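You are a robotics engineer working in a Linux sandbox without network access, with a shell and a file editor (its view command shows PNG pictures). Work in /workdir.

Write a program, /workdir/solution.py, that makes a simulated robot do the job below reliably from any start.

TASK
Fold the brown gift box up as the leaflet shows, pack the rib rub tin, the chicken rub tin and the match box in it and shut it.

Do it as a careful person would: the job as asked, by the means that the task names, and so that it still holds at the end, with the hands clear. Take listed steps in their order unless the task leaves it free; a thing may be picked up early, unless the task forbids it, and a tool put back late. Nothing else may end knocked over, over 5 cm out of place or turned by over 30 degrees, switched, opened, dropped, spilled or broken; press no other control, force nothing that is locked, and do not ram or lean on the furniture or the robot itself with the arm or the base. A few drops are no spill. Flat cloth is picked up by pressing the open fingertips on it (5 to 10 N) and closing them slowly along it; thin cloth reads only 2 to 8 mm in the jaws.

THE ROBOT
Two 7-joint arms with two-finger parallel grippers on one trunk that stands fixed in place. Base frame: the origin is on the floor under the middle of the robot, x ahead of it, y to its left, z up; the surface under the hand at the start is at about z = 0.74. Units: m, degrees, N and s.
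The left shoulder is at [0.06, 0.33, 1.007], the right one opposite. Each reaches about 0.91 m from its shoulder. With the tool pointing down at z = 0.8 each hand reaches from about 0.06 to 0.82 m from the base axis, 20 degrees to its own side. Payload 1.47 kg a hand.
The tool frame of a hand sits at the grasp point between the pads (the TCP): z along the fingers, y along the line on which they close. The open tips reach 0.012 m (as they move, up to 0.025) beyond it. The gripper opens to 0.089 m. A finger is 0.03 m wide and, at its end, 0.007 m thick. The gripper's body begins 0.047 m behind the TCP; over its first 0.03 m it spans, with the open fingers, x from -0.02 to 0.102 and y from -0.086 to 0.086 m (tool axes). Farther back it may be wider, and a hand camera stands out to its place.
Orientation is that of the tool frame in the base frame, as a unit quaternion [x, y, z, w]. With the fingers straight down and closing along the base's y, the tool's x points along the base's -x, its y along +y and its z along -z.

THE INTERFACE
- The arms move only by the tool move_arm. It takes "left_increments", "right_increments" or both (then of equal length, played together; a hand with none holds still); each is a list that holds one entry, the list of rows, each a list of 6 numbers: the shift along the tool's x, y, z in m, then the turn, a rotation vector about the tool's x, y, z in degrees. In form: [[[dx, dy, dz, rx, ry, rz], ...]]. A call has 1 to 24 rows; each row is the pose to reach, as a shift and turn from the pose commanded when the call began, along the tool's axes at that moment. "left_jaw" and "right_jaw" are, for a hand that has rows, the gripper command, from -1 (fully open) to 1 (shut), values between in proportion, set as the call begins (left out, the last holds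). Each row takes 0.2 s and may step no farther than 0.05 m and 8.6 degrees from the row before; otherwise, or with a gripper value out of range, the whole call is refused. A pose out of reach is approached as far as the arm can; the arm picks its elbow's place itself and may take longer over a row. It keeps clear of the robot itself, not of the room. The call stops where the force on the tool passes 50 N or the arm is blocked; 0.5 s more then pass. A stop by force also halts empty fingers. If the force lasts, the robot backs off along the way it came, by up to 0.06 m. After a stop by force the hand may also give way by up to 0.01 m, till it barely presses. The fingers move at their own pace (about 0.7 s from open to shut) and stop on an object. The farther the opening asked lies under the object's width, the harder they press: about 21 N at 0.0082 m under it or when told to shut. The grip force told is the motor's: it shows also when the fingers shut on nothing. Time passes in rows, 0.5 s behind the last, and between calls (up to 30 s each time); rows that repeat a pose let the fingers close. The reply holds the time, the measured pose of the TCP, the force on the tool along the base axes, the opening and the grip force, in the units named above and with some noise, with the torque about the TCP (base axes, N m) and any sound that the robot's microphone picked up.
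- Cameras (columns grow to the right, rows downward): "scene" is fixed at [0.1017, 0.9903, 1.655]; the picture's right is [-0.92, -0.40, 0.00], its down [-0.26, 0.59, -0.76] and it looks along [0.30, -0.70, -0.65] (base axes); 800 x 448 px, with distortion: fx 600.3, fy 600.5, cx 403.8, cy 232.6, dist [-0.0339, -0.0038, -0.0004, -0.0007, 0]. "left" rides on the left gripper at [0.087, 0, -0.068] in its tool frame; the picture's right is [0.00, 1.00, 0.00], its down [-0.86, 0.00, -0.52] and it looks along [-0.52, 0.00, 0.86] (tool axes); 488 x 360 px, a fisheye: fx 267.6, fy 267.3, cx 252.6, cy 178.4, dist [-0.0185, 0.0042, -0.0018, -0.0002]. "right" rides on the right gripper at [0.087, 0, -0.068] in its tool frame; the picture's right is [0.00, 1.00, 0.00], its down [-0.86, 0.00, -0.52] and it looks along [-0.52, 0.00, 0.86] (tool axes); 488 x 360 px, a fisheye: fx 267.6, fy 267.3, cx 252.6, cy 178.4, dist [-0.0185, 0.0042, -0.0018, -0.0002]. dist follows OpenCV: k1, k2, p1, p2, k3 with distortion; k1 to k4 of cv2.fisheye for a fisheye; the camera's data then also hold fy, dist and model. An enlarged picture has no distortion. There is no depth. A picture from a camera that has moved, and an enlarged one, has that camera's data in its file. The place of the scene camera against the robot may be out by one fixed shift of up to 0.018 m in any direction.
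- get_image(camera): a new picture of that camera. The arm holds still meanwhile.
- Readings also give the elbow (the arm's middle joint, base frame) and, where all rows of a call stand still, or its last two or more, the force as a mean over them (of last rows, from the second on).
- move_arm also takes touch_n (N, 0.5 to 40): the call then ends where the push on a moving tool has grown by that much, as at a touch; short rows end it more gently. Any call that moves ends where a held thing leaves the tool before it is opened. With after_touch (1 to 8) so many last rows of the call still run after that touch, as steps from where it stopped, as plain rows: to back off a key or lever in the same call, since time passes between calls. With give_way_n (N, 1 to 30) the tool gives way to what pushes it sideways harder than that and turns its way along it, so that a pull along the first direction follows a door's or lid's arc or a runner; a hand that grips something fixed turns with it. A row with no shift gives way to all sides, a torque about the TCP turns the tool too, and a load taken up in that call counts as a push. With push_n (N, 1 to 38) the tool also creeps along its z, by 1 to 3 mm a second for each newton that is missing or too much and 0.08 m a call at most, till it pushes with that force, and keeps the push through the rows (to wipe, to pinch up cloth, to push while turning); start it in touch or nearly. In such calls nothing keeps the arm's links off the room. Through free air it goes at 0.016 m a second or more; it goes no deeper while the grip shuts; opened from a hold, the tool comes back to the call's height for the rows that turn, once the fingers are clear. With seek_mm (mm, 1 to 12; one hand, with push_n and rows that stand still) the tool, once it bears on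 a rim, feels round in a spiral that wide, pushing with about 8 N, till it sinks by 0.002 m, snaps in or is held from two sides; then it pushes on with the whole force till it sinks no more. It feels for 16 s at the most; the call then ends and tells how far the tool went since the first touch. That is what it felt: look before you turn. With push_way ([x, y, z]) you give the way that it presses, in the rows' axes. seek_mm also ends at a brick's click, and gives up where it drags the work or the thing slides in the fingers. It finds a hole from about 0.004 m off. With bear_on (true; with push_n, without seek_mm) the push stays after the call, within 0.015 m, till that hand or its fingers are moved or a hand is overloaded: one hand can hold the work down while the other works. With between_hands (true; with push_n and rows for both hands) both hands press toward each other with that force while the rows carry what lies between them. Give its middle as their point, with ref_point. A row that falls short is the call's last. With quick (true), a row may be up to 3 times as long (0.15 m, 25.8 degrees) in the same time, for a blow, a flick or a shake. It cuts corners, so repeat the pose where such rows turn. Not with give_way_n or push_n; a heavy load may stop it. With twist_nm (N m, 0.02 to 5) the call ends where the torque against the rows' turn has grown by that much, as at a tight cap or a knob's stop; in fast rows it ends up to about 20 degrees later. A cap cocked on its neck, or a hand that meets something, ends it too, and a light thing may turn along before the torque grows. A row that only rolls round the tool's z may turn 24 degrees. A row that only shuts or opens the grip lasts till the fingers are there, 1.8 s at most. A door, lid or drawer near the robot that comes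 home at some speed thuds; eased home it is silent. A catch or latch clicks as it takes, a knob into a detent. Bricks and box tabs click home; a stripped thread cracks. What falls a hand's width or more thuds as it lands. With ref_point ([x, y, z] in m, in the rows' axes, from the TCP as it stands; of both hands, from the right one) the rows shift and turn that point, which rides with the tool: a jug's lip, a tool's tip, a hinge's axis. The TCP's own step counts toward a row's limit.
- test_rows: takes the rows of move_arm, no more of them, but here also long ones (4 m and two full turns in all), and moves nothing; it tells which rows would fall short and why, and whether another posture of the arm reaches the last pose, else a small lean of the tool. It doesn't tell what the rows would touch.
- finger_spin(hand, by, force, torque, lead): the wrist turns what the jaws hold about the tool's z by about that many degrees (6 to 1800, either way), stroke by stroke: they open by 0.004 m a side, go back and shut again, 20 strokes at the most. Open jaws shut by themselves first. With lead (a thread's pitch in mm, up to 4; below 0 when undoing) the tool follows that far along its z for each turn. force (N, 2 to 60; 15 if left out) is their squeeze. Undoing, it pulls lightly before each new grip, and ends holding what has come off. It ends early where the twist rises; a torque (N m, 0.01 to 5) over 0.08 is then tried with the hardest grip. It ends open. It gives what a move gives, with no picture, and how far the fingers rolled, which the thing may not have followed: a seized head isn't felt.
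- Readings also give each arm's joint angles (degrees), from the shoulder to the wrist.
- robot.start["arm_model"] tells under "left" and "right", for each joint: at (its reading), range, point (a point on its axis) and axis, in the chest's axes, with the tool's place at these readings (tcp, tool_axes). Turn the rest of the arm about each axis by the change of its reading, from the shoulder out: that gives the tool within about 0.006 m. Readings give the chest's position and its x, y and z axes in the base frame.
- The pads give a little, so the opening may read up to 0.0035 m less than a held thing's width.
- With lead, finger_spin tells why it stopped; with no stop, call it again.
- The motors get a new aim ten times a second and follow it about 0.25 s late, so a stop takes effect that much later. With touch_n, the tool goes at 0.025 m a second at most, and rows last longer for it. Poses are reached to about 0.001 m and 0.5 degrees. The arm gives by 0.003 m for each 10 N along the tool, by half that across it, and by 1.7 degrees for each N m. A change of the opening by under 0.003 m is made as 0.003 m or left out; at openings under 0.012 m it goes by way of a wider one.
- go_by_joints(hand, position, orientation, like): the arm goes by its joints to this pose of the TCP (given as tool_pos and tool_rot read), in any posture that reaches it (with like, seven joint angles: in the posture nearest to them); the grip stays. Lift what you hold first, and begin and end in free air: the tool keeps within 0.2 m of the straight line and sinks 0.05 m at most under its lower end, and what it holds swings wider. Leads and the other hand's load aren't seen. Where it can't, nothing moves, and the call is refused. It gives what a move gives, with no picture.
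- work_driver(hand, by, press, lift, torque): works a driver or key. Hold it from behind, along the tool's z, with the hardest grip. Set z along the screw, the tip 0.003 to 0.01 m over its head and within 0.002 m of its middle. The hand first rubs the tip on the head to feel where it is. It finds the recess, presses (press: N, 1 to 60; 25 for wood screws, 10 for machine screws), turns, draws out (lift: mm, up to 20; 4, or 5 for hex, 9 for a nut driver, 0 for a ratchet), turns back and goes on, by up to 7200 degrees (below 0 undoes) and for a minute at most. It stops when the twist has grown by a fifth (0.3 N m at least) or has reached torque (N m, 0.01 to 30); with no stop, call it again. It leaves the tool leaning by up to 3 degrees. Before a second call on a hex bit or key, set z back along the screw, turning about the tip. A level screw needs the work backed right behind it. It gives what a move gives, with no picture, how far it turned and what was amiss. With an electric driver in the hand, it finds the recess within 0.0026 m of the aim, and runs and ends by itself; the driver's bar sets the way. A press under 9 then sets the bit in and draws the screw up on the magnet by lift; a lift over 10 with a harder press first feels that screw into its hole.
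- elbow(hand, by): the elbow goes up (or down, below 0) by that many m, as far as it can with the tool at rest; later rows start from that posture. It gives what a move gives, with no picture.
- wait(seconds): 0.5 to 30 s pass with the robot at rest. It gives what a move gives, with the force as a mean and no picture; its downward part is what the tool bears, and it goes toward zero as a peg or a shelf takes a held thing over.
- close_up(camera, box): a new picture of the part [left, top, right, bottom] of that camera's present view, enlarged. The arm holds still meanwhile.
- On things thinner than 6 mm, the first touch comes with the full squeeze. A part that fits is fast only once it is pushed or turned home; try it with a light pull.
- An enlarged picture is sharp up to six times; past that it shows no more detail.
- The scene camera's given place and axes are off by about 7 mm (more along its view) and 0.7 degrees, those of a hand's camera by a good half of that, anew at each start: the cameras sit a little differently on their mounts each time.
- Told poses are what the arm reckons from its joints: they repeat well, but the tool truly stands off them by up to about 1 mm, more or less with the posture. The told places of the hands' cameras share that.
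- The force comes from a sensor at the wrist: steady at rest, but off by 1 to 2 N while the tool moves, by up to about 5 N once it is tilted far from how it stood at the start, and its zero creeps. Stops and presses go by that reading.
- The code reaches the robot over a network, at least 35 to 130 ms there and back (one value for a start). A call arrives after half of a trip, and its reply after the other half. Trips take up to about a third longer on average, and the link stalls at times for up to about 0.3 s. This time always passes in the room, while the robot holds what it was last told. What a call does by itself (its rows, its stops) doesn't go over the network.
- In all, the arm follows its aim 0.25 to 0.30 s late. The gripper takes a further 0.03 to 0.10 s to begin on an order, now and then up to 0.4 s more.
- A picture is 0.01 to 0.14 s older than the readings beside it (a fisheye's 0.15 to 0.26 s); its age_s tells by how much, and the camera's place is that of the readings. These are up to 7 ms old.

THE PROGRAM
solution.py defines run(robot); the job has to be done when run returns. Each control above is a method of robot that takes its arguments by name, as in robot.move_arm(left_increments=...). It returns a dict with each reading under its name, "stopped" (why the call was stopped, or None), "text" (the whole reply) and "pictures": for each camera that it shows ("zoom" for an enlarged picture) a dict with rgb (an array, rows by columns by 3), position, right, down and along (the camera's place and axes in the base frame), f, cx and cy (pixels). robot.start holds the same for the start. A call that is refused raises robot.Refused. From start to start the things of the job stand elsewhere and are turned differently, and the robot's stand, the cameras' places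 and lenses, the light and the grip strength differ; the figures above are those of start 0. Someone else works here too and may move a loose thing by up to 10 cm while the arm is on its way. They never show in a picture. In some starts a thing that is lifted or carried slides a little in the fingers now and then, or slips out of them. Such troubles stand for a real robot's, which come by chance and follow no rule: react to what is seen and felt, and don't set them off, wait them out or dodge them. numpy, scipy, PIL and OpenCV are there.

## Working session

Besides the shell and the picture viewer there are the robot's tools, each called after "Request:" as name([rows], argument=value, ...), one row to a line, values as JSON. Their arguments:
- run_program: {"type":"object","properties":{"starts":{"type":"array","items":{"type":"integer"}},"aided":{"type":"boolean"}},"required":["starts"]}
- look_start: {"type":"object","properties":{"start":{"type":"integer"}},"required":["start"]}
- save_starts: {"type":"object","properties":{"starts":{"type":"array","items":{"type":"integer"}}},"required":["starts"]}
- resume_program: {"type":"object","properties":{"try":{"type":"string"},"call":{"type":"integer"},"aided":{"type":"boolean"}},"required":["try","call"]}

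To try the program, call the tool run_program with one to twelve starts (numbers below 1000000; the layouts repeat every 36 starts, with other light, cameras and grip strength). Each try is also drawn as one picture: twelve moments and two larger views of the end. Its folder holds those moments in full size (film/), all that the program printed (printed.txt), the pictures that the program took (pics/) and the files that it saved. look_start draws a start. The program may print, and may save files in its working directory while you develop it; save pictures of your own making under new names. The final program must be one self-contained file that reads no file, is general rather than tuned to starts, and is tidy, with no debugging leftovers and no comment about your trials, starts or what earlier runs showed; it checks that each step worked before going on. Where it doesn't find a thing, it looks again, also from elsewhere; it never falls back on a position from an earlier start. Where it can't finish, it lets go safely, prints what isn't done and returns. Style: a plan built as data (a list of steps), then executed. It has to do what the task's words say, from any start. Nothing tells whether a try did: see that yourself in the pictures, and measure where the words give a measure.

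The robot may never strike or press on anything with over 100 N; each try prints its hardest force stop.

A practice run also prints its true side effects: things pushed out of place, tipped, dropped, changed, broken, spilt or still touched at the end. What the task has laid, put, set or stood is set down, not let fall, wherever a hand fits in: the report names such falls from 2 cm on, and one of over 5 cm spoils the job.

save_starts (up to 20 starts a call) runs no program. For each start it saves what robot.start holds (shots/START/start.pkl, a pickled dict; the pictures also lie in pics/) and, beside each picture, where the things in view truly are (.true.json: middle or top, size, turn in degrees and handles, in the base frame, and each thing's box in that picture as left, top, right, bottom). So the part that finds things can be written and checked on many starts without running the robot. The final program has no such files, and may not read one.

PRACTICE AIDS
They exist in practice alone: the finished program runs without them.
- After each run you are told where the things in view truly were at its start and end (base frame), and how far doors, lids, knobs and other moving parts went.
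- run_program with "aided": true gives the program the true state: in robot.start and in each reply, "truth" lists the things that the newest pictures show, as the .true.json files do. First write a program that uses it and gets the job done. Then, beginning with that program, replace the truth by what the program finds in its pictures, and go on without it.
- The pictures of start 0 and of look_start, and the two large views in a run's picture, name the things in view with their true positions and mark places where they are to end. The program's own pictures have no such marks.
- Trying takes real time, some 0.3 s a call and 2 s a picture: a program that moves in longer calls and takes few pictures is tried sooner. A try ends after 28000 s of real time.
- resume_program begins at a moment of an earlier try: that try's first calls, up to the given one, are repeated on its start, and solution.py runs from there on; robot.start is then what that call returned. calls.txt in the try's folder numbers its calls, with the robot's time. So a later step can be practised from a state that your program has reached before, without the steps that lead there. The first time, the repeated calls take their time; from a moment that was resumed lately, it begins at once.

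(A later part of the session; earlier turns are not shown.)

```bash
cd /workdir && wc -l src/*.py && cat src/p5_job.py
```

```text
  116 src/p1_base.py
  142 src/p2_model.py
  281 src/p3_see.py
  153 src/p4_arms.py
  776 src/p5_job.py
 1468 total


# ---------------------------------------------------------------- the job

SQUARE = -90  # the box's yaw when its front wall faces the robot
PINCHED = 0.0032  # the opening of jaws that are shut on the card
WALL = 0.0095  # that of jaws shut on a finished side wall
REACH = 0.67  # how far from its shoulder a hand grips from above with ease
STROKES = 16
RISING = [{'back': angle} for angle in range(0, 90, 15)]
SHUTTING = [{'lid': lid, 'flap': flap}
            for lid, flap in ((5, 55), (25, 60), (45, 65), (56, 100), (65, 60), (68, 105), (80, 55), (85, 95))]
# Edges by which the blank can be pushed round anticlockwise: the place, the way out, and what it turns about.
HANDLES = np.array([((222, -62), (0, -1), (-115, 65)), ((-222, 62), (0, 1), (115, 65)),
                    ((92, 298), (1, 0), (0, -44)), ((-167, -98), (-1, 0), (0, 235)),
                    ((160, 218), (1, 0), (-35, -64)), ((120, -136), (0, -1), (-145, 104))])
# A fingertip's way and pressure, how far the wrist stands aside of the tip, how the blank will lie meanwhile,
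# and the least and the greatest x that it covers.
Stroke = namedtuple('Stroke', 'spots force lean stations span', defaults=[None])
Load = namedtuple('Load', 'hand rest')  # a hand that carries an item, and where it could set it down


def on_front(box):
    return box.pinch('front', 72, -111.5, (0, 1), (-1, 0))


def on_wing(box):
    return box.pinch('left wing', -132, 210, (1, 0), (0, -1))


def on_flap(box, hand):
    return box.pinch('flap', SIDE[hand] * 68, 305, (-SIDE[hand], -0.47), (0, -1))


def over_side(box, hand, x, z, lean, opening=0.0):
    """The pose with the inner finger's pad ending at this place by a side wall, the hand leaning outward."""
    k = SIDE[hand]
    R = rot(box.V(0, 1, 0), k * lean) @ rot(box.V(1, 0, 0), 3) @ pointing(-UP, box.V(0, 1, 0))
    return pad(box.P(k * x, -42, z + 2.5), R, opening, box.V(-k, 0, 0))


def turning(box, angle):
    """The strokes in which a fingertip, sliding on the table, pushes the blank round by one of its edges."""
    for place, outward, pivot in HANDLES * (np.sign(angle), 1):
        stations = [box.swung((*pivot, 0), UP, angle * t) for t in np.linspace(0, 1, 7)]
        normals = [station.V(*outward, 0) for station in stations]
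        spots = [station.P(*place, 0) + normal * (np.abs(normal) @ (0.005, 0.015, 0))
                 for station, normal in zip(stations, normals)]
        span = np.percentile([station.rim()[0][:, 0] for station in stations], (0, 100))
        spots = np.array([spots[0] + normals[0] * 0.008, *spots])
        yield Stroke(spots, 3, leaning(spots), stations, span)


def dragging(box, shift):
    """The stroke in which a fingertip pressed on the blank drags it; the blank follows by half of the way.

    The wrist goes ahead of the tip as far as the arm allows, since a tip that is pushed ahead judders.
    """
    shift = shift * min(1, 0.11 / np.linalg.norm(shift))
    spots = box.P(0, 30, 0) + np.outer((-0.5, 1.5), shift)
    lean = max(np.outer(np.linspace(0.1, 0, 5), unit(shift)), key=lambda lean: min(0, ease(spots + lean) + 0.01))
    return Stroke(spots, 7, lean, [box.moved(shift * t) for t in np.linspace(0, 1, 5)])


def nearer_hand(points):
    return 'left' if np.mean(points[..., 1]) > 0 else 'right'


def leaning(spots):
    """How far the wrist stays behind a fingertip that has to reach these spots."""
    return np.array([np.interp(spots[:, 0].max(), [0.58, 0.72], [0, -0.09]), 0, 0])


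def shoulder(hand):
    return np.array([0.06, -SIDE[hand] * 0.33, 1.007])


def reach(hand, point):
    return np.linalg.norm((point - shoulder(hand))[..., :2], axis=-1)


def ease(places):
    """By how much the nearer hand's wrist, above these places, stays in reach and on its own side."""
    hand = nearer_hand(places)
    far = reach(hand, places)
    return min(far.min() - 0.31, REACH - far.max(), 0.1 - (SIDE[hand] * places[:, 1]).max())


class Job:
    """What is known of the things on the table, and all that is done with them."""

    def __init__(self, robot):
        self.arms = Arms(robot)
        self.edge = None
        self.box = BLANK
        self.items = {}
        self.held = None
        self.load = None
        self.views, self.looked = [], None

    @property
    def bench(self):
        """The box as it is now, at the place where both arms can work on it."""
        return self.box.laid((max(0.495, self.edge + 0.1), 0), SQUARE)

    # ------------------------------------------------------------ looking

    def watch_post(self, hand):
        """Where a hand is out of the way and its camera sees the box."""
        k = SIDE[hand]
        return Pose(self.bench.P(k * 258, -20, 367), rot((1, 0, 0), k * 15) @ down(-k * 90))

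    def stand_by(self, *hands):
        for hand in hands:
            if not self.arms.aim[hand].near(self.watch_post(hand), 0.005, 2):
                self.arms.go(hand, self.watch_post(hand), 'watch')

    def look_round(self):
        """Pictures in all directions from high above the table."""
        def above(hand, turn):
            return Pose(np.array([0.47, -SIDE[hand] * 0.2, TABLE + 0.34]), down(180 - SIDE[hand] * turn))

        arms = self.arms
        arms.move({hand: [Pose(above(hand, 0).p, arms.aim[hand].R)] for hand in HANDS}, dict.fromkeys(HANDS, WIDE), free=True)
        for hand in HANDS:
            arms.go(hand, above(hand, 0), 'survey')
        views = arms.views()
        for turn in (0, 90, 180):
            arms.move({hand: [above(hand, turn + 22.5 * i) for i in range(1, 5)] for hand in HANDS}, turn=23)
            views += arms.views()
        return views

    def survey(self):
        views = self.look_round()
        found = fit(views, find_blank(views, find_edge(views)), 'card', calibrate=True)
        require(found.sound(300), 'the flat box is not in view')
        self.box, self.edge = found.thing, find_edge(views)
        for name in ITEMS:
            self.items[name] = find_item(views, name, GRID[..., 0] > self.edge)
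            require(self.items[name], f'the {name} is not in view')

    def pictures(self):
        """Pictures from both hands: new ones, unless nothing has happened since the last."""
        if self.looked is not self.arms.reply:
            self.views = self.arms.views()
            self.looked = self.arms.reply
        return self.views

    def look(self, *ways):
        """Finds the box anew; `ways` are other ways in which it may be folded by now."""
        found = find_box(self.pictures(), self.box, ways, self.edge)
        require(found, 'the box is not in view')
        self.box = found
        return found

    def search_box(self, ways):
        """With both hands free: finds the box, from other places too if need be."""
        found = find_box(self.pictures(), self.box, ways, self.edge)
        if not found:
            found = find_box(self.look_round(), self.box, ways, self.edge)
            self.stand_by(*HANDS)
        require(found, 'the box is not in view')
        self.box = found

    def confirm_fold(self, plate, angle):
        """Checks by looking that a plate has left the place where it stood unfolded."""
        self.box = self.box.bent({plate: angle})
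        folded = self.look()
        if left_behind(self.pictures(), folded.bent({plate: 0}), folded, self.edge):
            self.box = folded.bent({plate: 0})
            raise Failed(f'the {plate} did not fold')

    # ------------------------------------------------------------ holding and letting go

    def draw_back(self, *hands):
        """Lets go with these hands and takes them away."""
        arms = self.arms
        away = {hand: arms.aim[hand].back(0.08) for hand in hands if arms.aim[hand].p[2] < TABLE + 0.3}
        jaws = {hand: arms.opening(hand) + 0.028 for hand in away if 0.001 < arms.opening(hand) < 0.08}
        if jaws:
            arms.grip(jaws)
        if away:
            arms.move({hand: [pose, pose.shifted([0, -SIDE[hand] * np.clip(0.25 + SIDE[hand] * pose.p[1], 0, 0.15), 0.06])]
                       for hand, pose in away.items()}, free=True)
        self.stand_by(*hands)

    def carried(self, hand, box):
        """The pose of a hand that holds the box, if the box is to lie like this."""
        turn, (p, R) = box.R @ self.box.R.T, self.arms.aim[hand]
        return Pose(box.c + turn @ (p - self.box.c), turn @ R)

    def strayed(self, distance, angle):
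        box, bench = self.box, self.bench
        return box.angle('back') > 45 and not Pose(box.c, box.R).near(Pose(bench.c, bench.R), distance, angle)

    def slide_home(self, hand):
        """Slides the box with the hand that holds it back to its place, if it has strayed."""
        self.look()
        if self.strayed(0.012, 3):
            self.arms.move({hand: [self.carried(hand, self.bench)]}, step=0.012, turn=3)
            self.box = self.bench

    def take_hold(self, hand, pose, posture, what):
        """A hand comes from outside and above, and pinches the card; the other one then lets go."""
        arms = self.arms
        arms.go(hand, pose.back(0.11).shifted([0, -SIDE[hand] * 0.1 * abs(pose.R[2, 2]), 0.04]), posture)
        arms.move({hand: [pose.back(0.06), pose]}, {hand: 0.045}, step=0.03, free=True)
        arms.grip({hand: 0})
        arms.has(hand, PINCHED, 0.0012, what)
        self.draw_back(OTHER[hand])

    def hold_front(self):
        self.take_hold('right', on_front(self.look()), 'front', 'the front wall')
        self.slide_home('right')

    def hold_flap(self, hand):
        self.take_hold(hand, on_flap(self.look(), hand), 'flap', 'the tuck flap')

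    def hold_ears(self):
        """The left hand pinches both left ears and presses them on the floor, which keeps both walls upright."""
        arms = self.arms
        self.hold(Job.hold_front)
        box = self.look().bent({'left front ear': 90, 'left back ear': 90})
        R = rot(box.V(1, 0, 0), 1) @ pointing(-UP, box.V(0, -1, 0))

        def on_ear(wall, along):
            return tip(box.bent(back=wall).P(-104.8 - along, 70.6, on='left back ear'), R, PINCHED)

        def front(wall):
            return on_front(box.bent(front=wall))

        # The back wall is set upright by its ear alone first, so that the two ears come close enough together.
        lean = min(box.angle('back'), 86)
        first = on_ear(lean, 52)
        arms.go('left', first.shifted(box.V(-0.01, -0.02, 0.15)), 'ears')
        arms.move({'left': [first.shifted(UP * 0.07), first]}, {'left': 0.055}, step=0.03, free=True)
        arms.grip({'left': 0})
        arms.has('left', PINCHED, 0.0012, 'the back ear')
        arms.move({'left': [on_ear(a, 52) for a in [*steps(lean, 90, 4), 90, 90]]})
        arms.move({'left': [on_ear(90, 52)] * 3 + [on_ear(80, 66.5)], 'right': [front(80)]}, {'left': 0.04}, step=0.008)
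        arms.grip({'left': 0})
        arms.has('left', PINCHED, 0.0012, 'the ears')
        arms.move({'left': [on_ear(a, 66.5) for a in (83, 86, 88, 90)], 'right': [front(a) for a in (83, 86, 88, 90)]})
        last = on_ear(90, 66.5)
        short = np.clip(arms.pose('left').p[2] - last.p[2], 0, 0.005)
        arms.move({'left': [last.shifted(-UP * short)] * 2 + [last.shifted(UP * 0.001)] * 2})
        self.box = box.bent(front=90, back=90)
        self.draw_back('right')
        box = self.look()
        require(min(box.angle('front'), box.angle('back')) > 83, 'the walls did not come upright')

    def hold_side(self, hand):
        """A hand pinches a finished side wall."""
        arms = self.arms
        if arms.aim[hand].p[2] > TABLE + 0.1:
            box = self.look()
            arms.go(hand, over_side(box, hand, 110, 150, 0, 0.04), 'side')
            arms.move({hand: [over_side(box, hand, 85, 110, 0, 0.04), over_side(box, hand, 85, 40, 0, 0.04)]},
                      {hand: 0.04}, step=0.02, free=True)
        arms.move({hand: [over_side(self.box, hand, 100, 40, 0, WALL)] * 3}, {hand: 0})
        arms.has(hand, WALL, 0.002, 'the side wall')
        self.draw_back(OTHER[hand])
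        self.slide_home(hand)

    def stand_free(self, *ways):
        """Both hands let go and stand by, and the box is at its place."""
        self.draw_back(*HANDS)
        self.search_box(ways)
        if self.strayed(0.035, 8) and self.box.angle('lid') < 20:
            self.hold_front()
            self.draw_back('right')

    def hold(self, how, *details):
        """Sees to it that the box is held in this way."""
        if self.held != (how, *details):
            how(self, *details)
            self.held = (how, *details)

    def recover(self, ways):
        """After a mishap: what is still carried is set down, and the hands let go."""
        if self.load and self.load.hand in self.arms.holding:
            self.put_back(*self.load)
        self.load = self.held = None
        self.arms.holding.clear()
        if self.edge is not None:
            self.stand_free(*ways)

    # ------------------------------------------------------------ bringing the blank to the table's edge

    def leeway(self, spots, span):
        """By how much a finger stays on the table and in reach, and the blank between the robot and the leaflet."""
        x = spots[:, 0] - self.edge
        return min(x.min() - 0.025, 0.45 - x.max(), ease(spots + leaning(spots)),
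                   span[0] - max(0.145, self.edge - 0.13), self.edge + 0.51 - span[1])

    def best_turn(self, box, goal):
        """The stroke that turns the blank on best, or the drag that has to come before it."""
        turn, options = wrap(goal.yaw - box.yaw), []
        for angle in {np.clip(turn, -limit, limit) for limit in (15, 30, 50)}:
            wanted = goal.P(0, 55) if angle == turn else np.array([max(self.edge + 0.16, 0.425), 0.02, TABLE])
            for stroke, (x, y) in product(turning(box, angle), product(np.linspace(-0.12, 0.12, 9).round(3), repeat=2)):
                shift = np.array([x, y, 0])
                if self.leeway(stroke.spots + shift, stroke.span + x) > 0.008 * shift.any():
                    astray = np.linalg.norm(stroke.stations[-1].P(0, 55) + shift - wanted) + np.hypot(x, y)
                    options.append((abs(angle) / 25 - 0.6 * shift.any() - astray / 0.15, shift, stroke))
        require(options, 'there is no room to turn the blank')
        _, shift, stroke = max(options, key=lambda option: option[0])
        return dragging(box, shift) if shift.any() else stroke

    def next_stroke(self, box):
        """The stroke that comes next on the blank's way; None once its front wall sticks out over the table's edge."""
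        least, most = 0.009, min(0.045, self.edge - 0.2)
        place = self.edge + 0.1395 - (least + most) / 2, np.interp(self.edge, [0.2, 0.38], [0.12, 0.06])
        goal = box.laid(place, SQUARE)
        if abs(wrap(SQUARE - box.yaw)) > 4.5:
            return self.best_turn(box, goal)
< truncated lines 324-507 >
...s an item that lies too far off for a grip from above, with the fingertips on its top."""
        arms, outward = self.arms, unit((self.items[name].c - shoulder(hand)) * (1, 1, 0))
        R = pointing(outward * sin(30) - UP * cos(30), -outward)

        def on_top(height):
            return on_corner(self.items[name].c + UP * (ITEMS[name].height / 1000 + height) + outward * 0.025, R)

        arms.go(hand, on_top(0.12), 'reach')
        if self.see_item(hand, name):
            pull = -outward * (reach(hand, self.items[name].c) - REACH + 0.05)
            arms.move({hand: [on_top(0.035), on_top(0.006)]}, {hand: 0}, step=0.025, free=True)
            arms.press(hand, [arms.aim[hand]] * 10, 7)
            arms.move({hand: [arms.aim[hand].shifted(pull)]}, step=0.007)
            arms.move({hand: [arms.aim[hand].shifted(UP * 0.13)]}, step=0.03, free=True)
            self.items[name] = self.items[name].moved(pull * 0.8)
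        if not self.see_item(hand, name):
            self.search_item(name)

    def reach_for(self, name):
        """Brings the nearer hand over an item and makes sure that it lies there; gives that hand."""
        for _ in range(6):
            place = self.items[name].c
            hand = nearer_hand(place)
            if reach(hand, place) > REACH:
                self.pull_nearer(name, hand)
                continue
            self.arms.go(hand, self.grasp(name, hand).shifted(UP * 0.13), 'pick')
            if not self.see_item(hand, name):
                self.search_item(name)
            elif np.linalg.norm(self.items[name].c - place) < 0.03:
                return hand
        raise Failed(f'the {name} cannot be reached')

    def take(self, name):
        """Shuts a hand on an item; gives that hand."""
        arms, width = self.arms, ITEMS[name].width / 1000
        hand = self.reach_for(name)
        pose = self.grasp(name, hand)
        if pose.gap(arms.aim[hand])[1] > 90:
            arms.go(hand, pose.shifted(UP * 0.13), 'pick')
        arms.move({hand: [pose.shifted(UP * 0.1), pose.shifted(UP * 0.025)]}, {hand: width + 0.026}, free=True)
        require(not arms.move({hand: [pose]}, touch_n=6), f'a finger came down on the {name}')
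        arms.grip({hand: 0})
        arms.has(hand, width, 0.004, f'the {name}')
        self.load = Load(hand, pose)
        return hand

    def set_down(self, hand, pose):
        """Lowers what a hand holds till it rests, and opens the jaws just enough."""
        arms = self.arms
        arms.move({hand: [pose.shifted(-UP * 0.005)]}, step=0.006, touch_n=4)
        require(arms.pose(hand).p[2] < pose.p[2] + 0.018, 'something is in the way')
        self.load = None
        arms.move({hand: [arms.aim[hand]]}, {hand: arms.opening(hand) + 0.006}, free=True)
        arms.move({hand: [pose.shifted(UP * 0.022)]}, free=True)

    def put_back(self, hand, pose):
        """Takes what a hand holds high over everything to a place on the table and sets it down."""
        aim, high = self.arms.aim[hand], pose.shifted(UP * 0.11)
        with suppress(Failed):
            self.arms.move({hand: [aim.shifted(UP * (high.p[2] - aim.p[2]))]})
        self.arms.move({hand: [high.shifted((aim.p[0] - high.p[0], 0, 0)), high]})
        self.set_down(hand, pose)

    def room_needed(self):
        """The cells of the table that the blank sweeps on its way, and that the fingers need beside it."""
        box, stations = self.box, [self.bench.moved((0, y, 0)) for y in (-0.055, 0.055)]
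        for _ in range(STROKES):
            if stroke := self.next_stroke(box):
                stations += stroke.stations[1:] + [block(30, 30, 1).laid(stroke.spots[0], 0)]
                box = stroke.stations[-1]
        stations += [box.laid((box.c + self.bench.c) / 2, SQUARE)]
        return np.any([footprint(station, 0.02) for station in stations], axis=0)

    def make_room(self):
        """Sets aside the items that lie where the blank has to pass."""
        needed = self.room_needed()
        for name in sorted(ITEMS, key=lambda name: -abs(self.items[name].c[1])):
            if (footprint(self.items[name]) & needed).any():
                spot = self.free_spot(name, needed)
                if np.linalg.norm(spot - self.items[name].c) > 0.02:
                    self.set_aside(name, spot)

    def free_spot(self, name, needed):
        """The place within the nearer hand's reach where an item is least in the way."""
        place = self.items[name].c
        hand = nearer_hand(place)
        x, y, far = GRID[..., 0] - self.edge, -SIDE[hand] * GRID[..., 1], reach(hand, GRID)
        free = (x > 0.085) & (x < 0.36) & (y > 0.1) & (y < 0.52) & (far > 0.28) & (far < REACH - 0.05)
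        for other in set(ITEMS) - {name}:
            free &= clearance(footprint(self.items[other])) > 0.085
        require(free.any(), f'there is no free place for the {name}')
        merit = np.minimum(clearance(needed), 0.105) - 0.2 * np.linalg.norm(GRID - place, axis=-1)
        return GRID[free][merit[free].argmax()]

    def set_aside(self, name, spot):
        arms, hand = self.arms, self.take(name)
        grasp, shift = arms.aim[hand], spot - self.items[name].c
        arms.move({hand: [grasp.shifted(UP * 0.035), grasp.shifted(shift + UP * 0.035), grasp.shifted(shift + UP * 0.015)]})
        self.set_down(hand, grasp.shifted(shift))
        self.items[name] = self.items[name].moved(shift)
        arms.move({hand: [grasp.shifted(shift + UP * 0.15)]})

    def in_box(self, x, y, z, opening=0.0):
        """The pose with the fingertips at this place and the jaws closing along the box."""
        return tip(self.box.P(x, y, z), pointing(-UP, self.box.V(0, -1, 0)) @ rot((0, 1, 0), -3), opening)

    def put_in(self, name, place):
        """Carries an item low over the table to the box, looks how it sits in the jaws, and sets it down inside."""
        arms, width = self.arms, ITEMS[name].width / 1000
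        hand = self.take(name)
        k, grasp = SIDE[hand], arms.aim[hand]
        lifted, (clear, beside) = grasp.shifted(UP * 0.03), (self.in_box(k * x, -8, 36, width) for x in (335, 215))
        out = lifted.shifted((0, -k * max(0, k * (lifted.p[1] - clear.p[1])), 0))
        turn = k * (k * (bearing(beside.R) - bearing(grasp.R)) % 360 - 35)
        way = [Pose(out.p + (clear.p - out.p) * t, rot(UP, turn * t) @ grasp.R) for t in np.linspace(0, 1, 5)]
        arms.move({hand: [lifted, *way, beside]})
        self.load = Load(hand, Pose(grasp.p, way[-1].R))
        self.items[name] = item = self.items[name].carried(grasp, arms.aim[hand])

        self.look()
        seen = fit_item([view for view in self.pictures() if view.hand == hand], item)
        ahead = ((seen.thing if seen.sound(12) else item).c - arms.aim[hand].p) @ arms.aim[hand].R[:, 0] * 1000
        require(-32 < ahead < 4, f'the {name} has slid in the jaws')
        arms.move({hand: [beside.shifted(UP * 0.065), self.in_box(place, 4 + ahead, 101, width)]})
        self.set_down(hand, self.in_box(place, 4 + ahead, 9, width))
        return hand

    def push_along(self, hand, name, place, end):
        """The shut fingers push an item in the box from one place toward an end wall."""
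        way = np.sign(end)
        behind = way * (ITEMS[name].width / 2 + 12.3)
        first, last = place - behind - way * 5, end - behind
        self.arms.move({hand: [self.in_box(first, 1, 30)] * 2}, {hand: 0})
        require(not self.arms.move({hand: [self.in_box(first, 1, 6)]}, touch_n=6), f'a finger came down on the {name}')
        self.arms.move({hand: [self.in_box(last, 1, 6), self.in_box(last - way * 4, 1, 20)]}, step=0.01)

    def pack(self, name, place, end):
        """Sets an item down in the box at `place`, where the gripper fits in, and pushes it along to `end`."""
        arms = self.arms
        seen = find_packed(self.pictures(), name, self.look())
        if seen is None:
            hand, x = self.put_in(name, place), place
        else:
            hand, x = 'left' if end < 0 else 'right', seen[0]
            arms.go(hand, self.in_box(0, -8, 140), 'ears')
        if end != place and (end - x) * np.sign(end) > 5:
            self.push_along(hand, name, x, end)
        arms.move({hand: [arms.aim[hand].shifted(UP * 0.09), self.in_box(SIDE[hand] * 150, -8, 140)]})
        self.stand_by(hand)
        seen = find_packed(self.pictures(), name, self.look())
        require(seen is not None, f'the {name} is not in the box')
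        require(end == place or (end - seen[0]) * np.sign(end) < 8, f'the {name} is not at its end of the box')

    # ------------------------------------------------------------ shutting

    def crease_flap(self):
        arms, box = self.arms, self.box
        self.box = box.bent(flap=58)
        arms.move({'left': [on_flap(box.bent(flap=a), 'left') for a in steps(box.angle('flap'), 122, 8)]})
        arms.move({'left': [on_flap(box.bent(flap=a), 'left') for a in steps(122, 58, 8)]})

    def fold_wing(self, hand):
        """One finger pushes a wing round, then the jaws squeeze it flat on the lid; it springs back to a right angle."""
        arms, box, k, wing = self.arms, self.look(), SIDE[hand], f'{hand} wing'
        R = pointing(box.V(-k, 0, 0, 'lid'), box.V(0, -1, 0, 'lid'))

        def behind(angle, gap=0):
            point = box.bent({wing: angle}).P(k * 139, 208, -3.2 * abs(cos(angle)) - gap, wing)
            return pad(point, R, 0.085, box.V(0, 0, 1, 'lid'), 0.0032)

        start, flat = behind(0, 14), tip(box.P(k * 62, 208, CARD, 'lid'), R, 0.006)
        arms.go(hand, start.back(0.11).shifted(box.V(0, -0.05, 0.03)), 'lid')
        arms.move({hand: [start.back(0.04), start]}, {hand: 0.085}, free=True)
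        arms.move({hand: list(map(behind, np.linspace(0, 125, 10)))})
        arms.move({hand: [flat] * 4}, {hand: 0.012})
        arms.move({hand: [flat] * 3 + [behind(a, 3) for a in (120, 105, 90, 75)] + [behind(75, 3).back(0.07)]},
                  {hand: 0.085}, free=True)
        self.draw_back(hand)
        self.confirm_fold(wing, 88)

    def tuck(self):
        """The left hand leads the lid down by its flap and the flap in behind the front wall; the right one backs the box."""
        arms, box = self.arms, self.look()
        R, front = pointing(-UP, box.V(-1, 0, 0)), box.V(0, -1, 0)

        def behind(lid, flap, along, gap=0):
            bent = box.bent(lid=lid, flap=flap)
            gap += 3.2 * abs(R[:, 1] @ bent.V(0, 0, 1, 'flap'))
            return pad(bent.P(-15, 269 + along, -gap, 'flap'), R, 0.085, front, 0.0032)

        stop = tip(box.P(-15, 83, 62), pointing(box.V(-0.7, -0.45, -0.55), box.V(0, 1, 0)))
        first = box.angle('lid'), box.angle('flap'), 36
        arms.go('right', stop.shifted(box.V(0.12, 0.03, 0.05)), 'backstop')
        arms.move({'right': [stop.shifted(box.V(0, 0.015, 0)), stop]}, {'right': 0}, free=True)
        arms.go('left', behind(*first, 25).shifted(box.V(-0.1, 0, 0.04)), 'tuck')
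        arms.move({'left': [behind(*first, 25)]}, {'left': 0.085})
        keys = [first] + [(max(lid, first[0]), flap, 36) for lid, flap in ((25, 85), (45, 108), (58, 118)) if flap > first[1]]
        arms.move({'left': [behind(*key) for key in tween(keys, [5] * 3)]})
        # The front finger now keeps the flap inside, while the rear one pushes the lid down.
        pressing = (-47, 96), (-48, 89), (-53, 86), (-62, 84), (-73, 82), (-73, 79)
        arms.move({'left': [pad(box.P(-15, y, z), R, 0.085, front) for y, z in pressing]}, step=0.004)
        arms.move({'left': [arms.aim['left'].shifted(box.V(0, -0.008, z)) for z in (0.012, 0.1)],
                   'right': [stop.shifted(box.V(0, 0.02, 0)), stop.shifted(box.V(0.14, 0.03, 0.06))]},
                  {'left': WIDE}, free=True)
        self.stand_by(*HANDS)
        self.box = box.bent(lid=75, flap=100)
        box = self.look(*SHUTTING)
        require(box.angle('lid') > 63 and box.angle('flap') > 80, 'the flap did not go in')

    def press_lid(self):
        arms, box = self.arms, self.look()

        def at(z):
            return tip(box.P(0, -48, z), pointing(-UP, box.V(-1, 0, 0)))

        arms.go('left', at(180), 'tuck')
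        arms.move({'left': [at(150)] * 3 + [at(135)]}, {'left': 0})
        arms.move({'left': [at(73.5)]}, step=0.005, touch_n=18)
        short = arms.pose('left').p[2] - at(76).p[2]
        self.draw_back('left')
        self.box = box.bent(lid=90, flap=90)
        require(short < 0.004, 'something keeps the lid up')
        require(self.look(*SHUTTING).angle('lid') > 80, 'the lid did not stay shut')


# A step: what it does, by which action, how the box is held for it, and how the box may be folded if it fails.
Step = namedtuple('Step', 'what action details hold ways', defaults=((), None, ()))
FREE, FRONT, EARS = (Job.stand_free,), (Job.hold_front,), (Job.hold_ears,)

PLAN = [
    Step('find the box and the things to pack', Job.survey),
    Step("bring the blank to the table's edge", Job.bring_to_edge),
    Step('raise the front wall', Job.raise_front),
    Step('raise the back wall', Job.raise_back, hold=FRONT, ways=RISING),
    Step('fold the left back ear in', Job.fold_ear, ('left', 'back'), FRONT),
    Step('fold the left front ear in', Job.fold_ear, ('left', 'front'), FRONT),
    Step('fold the right front ear in', Job.fold_ear, ('right', 'front'), EARS),
    Step('fold the right back ear in', Job.fold_ear, ('right', 'back'), EARS),
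    Step('roll the right side wall in', Job.roll_side, ('right',), EARS),
    Step('roll the left side wall in', Job.roll_side, ('left',), (Job.hold_side, 'right')),
    Step('pack the match box', Job.pack, ('match box', -30, -66), FREE),
    Step('pack the rib rub tin', Job.pack, ('rib rub tin', 26, 62), FREE),
    Step('pack the chicken rub tin', Job.pack, ('chicken rub tin', -4, -4), FREE),
    Step('crease the tuck flap', Job.crease_flap, hold=(Job.hold_flap, 'left')),
    Step("fold the lid's right wing", Job.fold_wing, ('right',), (Job.hold_flap, 'left')),
    Step("fold the lid's left wing", Job.fold_wing, ('left',), (Job.hold_flap, 'right')),
    Step('tuck the flap in', Job.tuck, hold=FREE, ways=SHUTTING),
    Step('press the lid shut', Job.press_lid),
]
TRIES = 4


def carry_out(job, step):
    """Does one step, anew if it goes wrong; gives whether it is done."""
    for again in range(TRIES):
        try:
            if again:
                job.recover(step.ways)
            if step.hold:
                job.hold(*step.hold)
            step.action(job, *step.details)
            return True
        except Failed as trouble:
            print(f'Could not {step.what}: {trouble}.')
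    with suppress(Failed):
        job.recover(step.ways)
    return False


def run(robot):
    job = Job(robot)
    for number, step in enumerate(PLAN):
        if not carry_out(job, step):
            print('Not done:', '; '.join(left.what for left in PLAN[number:]) + '.')
            return
    print('The box is folded, packed and shut.')
```

```bash
cd /workdir && sed -n 318,512p src/p5_job.py
```

```text
        return dragging(box, shift) if (np.abs(shift[:2]) > ((most - least) / 2, 0.025)).any() else None

    def stroke(self, spots, force, lean):
        arms, hand = self.arms, nearer_hand(spots + lean)
        first = on_corner(spots[0], pointing(-lean - UP * 0.22, np.array([0, -SIDE[hand], 0])))
        arms.move({hand: [first.shifted(UP * 0.06)]}, {hand: 0}, free=True)
        arms.move({hand: [first.shifted(UP * 0.007)]}, step=0.02)
        arms.press(hand, [arms.aim[hand]] * 8, force)
        require(abs(arms.pose(hand).p[2] - first.p[2] - 0.002) < 0.007, 'the finger did not come down where it should')
        arms.move({hand: [arms.aim[hand].shifted(spot - spots[0]) for spot in spots[1:]]}, step=0.007)
        arms.move({hand: [arms.aim[hand].shifted(UP * 0.04)]}, step=0.014, free=True)
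        arms.move({hand: [self.watch_post(hand)]})

    def bring_to_edge(self):
        """Turns and drags the blank till its front wall sticks out over the table's edge."""
        for _ in range(STROKES):
            self.make_room()
            self.stand_by(*HANDS)
            stroke = self.next_stroke(self.look())
            if not stroke:
                return
            self.stroke(stroke.spots, stroke.force, stroke.lean)
            self.box = stroke.stations[-1]
            self.look()
        raise Failed('the blank does not follow the finger')

    # ------------------------------------------------------------ folding

    def raise_front(self):
        """The left hand holds the floor down; the right one hooks the front wall from below and creases it."""
        arms = self.arms
        if self.box.angle('front') > 35:
            self.hold(Job.hold_front)
        else:
            self.bring_to_edge()
            self.hook_front()
        box = self.box
        nearer = np.array([min(0, 0.48 - box.c[0]), 0, -0.002])
        self.box, self.held = box.bent(front=71), (Job.hold_front,)
        arms.move({'right': [on_front(box.bent(front=a)).shifted(nearer * np.clip((a - 71) / 30, 0, 1))
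                             for a in [*steps(box.angle('front'), 143, 7), 143, 143, *steps(143, 71, 8)]]})
        arms.grip({'right': 0.02})
        arms.move({'right': [on_front(self.look())]}, free=True)
        arms.grip({'right': 0})
        arms.has('right', PINCHED, 0.0012, 'the front wall')

    def hook_front(self):
        arms, box, opening = self.arms, self.box, 0.058
        pinch, out = on_front(box.bent(front=68)), box.V(0, -1, 0)

        def hook(angle, depth, gap):
            rim = box.bent(front=angle).P(72, -139.5, 0, 'front')
            return pad(rim + (pinch.R[:, 2] * depth + out * gap) / 1000, pinch.R, opening, out)

        def on_floor(z):
            return tip(box.P(-50, -5, z), rot(box.V(1, 0, 0), -10) @ pointing(-UP, box.V(0, 1, 0)), 0.08)

        arms.move({'left': [on_floor(60), on_floor(10)]}, {'left': 0.08})
        arms.bear_down('left', 20)
        below = hook(0, 13, 8)
        arms.go('right', below.shifted(box.V(0, 0.04, 0.12)), 'hook')
        arms.move({'right': [below.shifted(UP * 0.045), below]}, {'right': opening}, step=0.025)
        arms.move({'right': [hook(0, 13, 0), hook(0, 13, 0), hook(10, 13, -1.5), hook(25, 15, -1.5), pinch]}, step=0.007)
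        arms.grip({'right': 0})
        self.box = box.bent(front=68)
        self.draw_back('left')
        if arms.opening('right') < 0.001:
            self.box = box
        arms.has('right', PINCHED, 0.0012, 'the front wall')

    def raise_back(self):
        """The right hand tips the blank, so that the left one can pinch the lid's wing and bend the back wall by it."""
        arms, box, bench = self.arms, self.box, self.bench
        halfway = np.clip(0.44, self.edge + 0.09, self.edge + 0.15), box.c[1]

        def state(tilt, back, lid, front, way):
            place = [np.interp(way, [0, 0.5, 1], [box.c[i], halfway[i], bench.c[i]]) for i in (0, 1)]
            level = box.laid(place, box.yaw + wrap(SQUARE - box.yaw) * way)
            return level.bent(front=71 + front, back=back, lid=lid).swung((0, 0, 0), (0, 1, 0), tilt).grounded()

        def lead(keys, counts):
            states = [state(*key) for key in tween(keys, counts)]
            self.box = states[-1]
            arms.move({'left': list(map(on_wing, states)), 'right': list(map(on_front, states))})

        first = max(0, box.angle('back'))
        start, upright, creased = (13 * (first < 25), first, 0, 0, 0.5), (0, 85, 0, 0, 1), (0, 143, -13, -14, 1)
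        self.box = state(0, first, 0, 0, 0.5)
        arms.move({'right': [on_front(state(*key)) for key in tween([(0, first, 0, 0, 0), start], [6])]})
        wing = on_wing(state(*start))
        arms.go('left', wing.back(0.08).shifted(UP * 0.1), 'wing' if first < 45 else 'lid')
        arms.move({'left': [wing.back(0.06), wing]}, {'left': 0.05}, step=0.025)
        arms.grip({'left': 0})
        arms.has('left', PINCHED, 0.0012, "the lid's wing")
        rising = [key for key in [(11, 15, 6, 6, 0.5), (0, 50, 4, 6, 0.5)] if key[1] > first]
        lead([start, *rising, upright], [4, 7, 8][2 - len(rising):])
        lead([upright, creased], [9])
        arms.wait(11)
        lead([creased, upright], [9])
        self.box = self.box.bent(back=76)
        self.draw_back('left')

    def fold_ear(self, hand, wall):
        """The shut fingers push an ear round till it lies flat on its wall; it springs back to a right angle."""
        arms, box, ear = self.arms, self.look(), f'{hand} {wall} ear'
        k, out = SIDE[hand], 1 if wall == 'back' else -1
        slant, swing, roll = (25, 17, 0.3) if wall == 'back' else (35, 4, 0)
        along = pointing(box.V(-k * cos(slant), -out * sin(slant), 0, wall), box.V(0, out * roll, 1, wall))

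        def behind(angle, gap=0, height=24):
            R = rot(box.V(0, 1, 0, wall), -k * np.interp(angle, [90, 140], [0, swing])) @ along
            bent = box.bent({ear: angle})
            gap += np.abs(R.T @ bent.V(0, 0, 1, ear)) @ (16, 6.3, 0)
            return tip(bent.P(k * (146.8 - 8 * sin(angle)), out * (66.5 + height), -gap, ear), R)

        start, end = behind(0, 10, 38), behind(70, 4)
        arms.go(hand, start.back(0.07).shifted(UP * 0.11), f'{wall} ear')
        arms.move({hand: [start.back(0.06), start]}, {hand: 0}, free=True)
        arms.move({hand: [behind(0, 0, 32), *map(behind, np.linspace(15, 178, 12)), behind(178)]})
        arms.move({hand: [*(behind(a, 4) for a in steps(178, 70, 18)),
                          end.back(0.07).shifted(UP * 0.05), end.back(0.09).shifted(UP * 0.1)]})
        self.stand_by(hand)
        self.confirm_fold(ear, 89)

    def roll_side(self, hand):
        """Raises a side wall, rolls it over the ears into the box and presses its tabs into the floor's slots."""
        arms, box, k, holder = self.arms, self.look(), SIDE[hand], OTHER[hand]

        def finger(*place):
            return over_side(box, hand, *place)

        def tipped(angle):
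            return self.carried(holder, box.swung((-k * 108.2, 0, 0), (0, 1, 0), -k * angle))

        level, half, full = tipped(0), tipped(5), tipped(11)
        under = finger(238, 12, 50)
        outside = under.shifted(box.V(k * 0.06, 0, 0.004))
        arms.go(hand, outside.shifted(UP * 0.13), 'side')
        arms.move({hand: [outside.shifted(UP * 0.065), outside], holder: [half, full]}, {hand: 0})
        arms.move({hand: [under]}, step=0.02)
        arc = [finger(108.2 + r * cos(a) + 10 * sin(a), 1.4 + r * sin(a) - 14 * cos(a), lean)
               for a, r, lean in tween([(12, 130, 50), (92, 118, 35)], [11])]
        arms.move({hand: [under, under, *arc], holder: [half, level]})

        arms.clicks = 0
        over = [(92, 120, 33), (73, 104, 30), (62, 79, 30), (64, 58, 20), (66, 45, 12)]
        arms.move({hand: [finger(*place, 0.06) for place in over]}, {hand: 0.06}, step=0.012)
        arms.move({hand: [finger(74, 36, 5, 0.04), finger(74, 8, 0, 0.04)]}, {hand: 0.04}, step=0.01)
        for opening in (0.03, 0.02):
            arms.move({hand: [finger(111 - opening * 1000, 8, 0, opening)]}, {hand: opening})
        arms.move({hand: [finger(100, 8, 0, WALL)] * 3}, {hand: 0})
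        arms.has(hand, WALL, 0.002, 'the side wall')

        astride = finger(70, 14, 0, 0.07)
        arms.move({hand: [astride]}, {hand: 0.07})
        arms.press(hand, [astride] * 8, 15)
        arms.move({hand: [finger(70, 40, 0, 0.07)]}, free=True)
        require(arms.clicks >= 2, "the side wall's tabs did not click home")
        self.box = box.bent({f'{hand} {part}': 90 for part in ('outer', 'top', 'inner', 'front ear', 'back ear')})

    # ------------------------------------------------------------ the things that go into the box

    def grasp(self, name, hand):
        """The pose that holds an item by its long sides."""
        item, easiest = self.items[name], SIDE[hand] * 60
        R = down(easiest + wrap(item.yaw - easiest, 180))
        return tip(item.c + R[:, 0] * 0.012 + UP * 0.006, R @ rot((0, 1, 0), -3), ITEMS[name].width / 1000)

    def see_item(self, hand, name):
        """Finds an item anew with one hand's camera; gives whether it is in view."""
        near = np.linalg.norm(GRID - self.items[name].c, axis=-1) < 0.22
        found = find_item(self.arms.views([hand]), name, near)
        self.items[name] = found or self.items[name]
        return found is not None

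    def search_item(self, name):
        found = find_item(self.look_round(), name, GRID[..., 0] > self.edge)
        require(found, f'the {name} is not in view')
        self.items[name] = found
        self.stand_by(*HANDS)

    def pull_nearer(self, name, hand):
        """Drags an item that lies too far off for a grip from above, with the fingertips on its top."""
        arms, outward = self.arms, unit((self.items[name].c - shoulder(hand)) * (1, 1, 0))
        R = pointing(outward * sin(30) - UP * cos(30), -outward)

        def on_top(height):
            return on_corner(self.items[name].c + UP * (ITEMS[name].height / 1000 + height) + outward * 0.025, R)

        arms.go(hand, on_top(0.12), 'reach')
        if self.see_item(hand, name):
            pull = -outward * (reach(hand, self.items[name].c) - REACH + 0.05)
            arms.move({hand: [on_top(0.035), on_top(0.006)]}, {hand: 0}, step=0.025, free=True)
            arms.press(hand, [arms.aim[hand]] * 10, 7)
            arms.move({hand: [arms.aim[hand].shifted(pull)]}, step=0.007)
```

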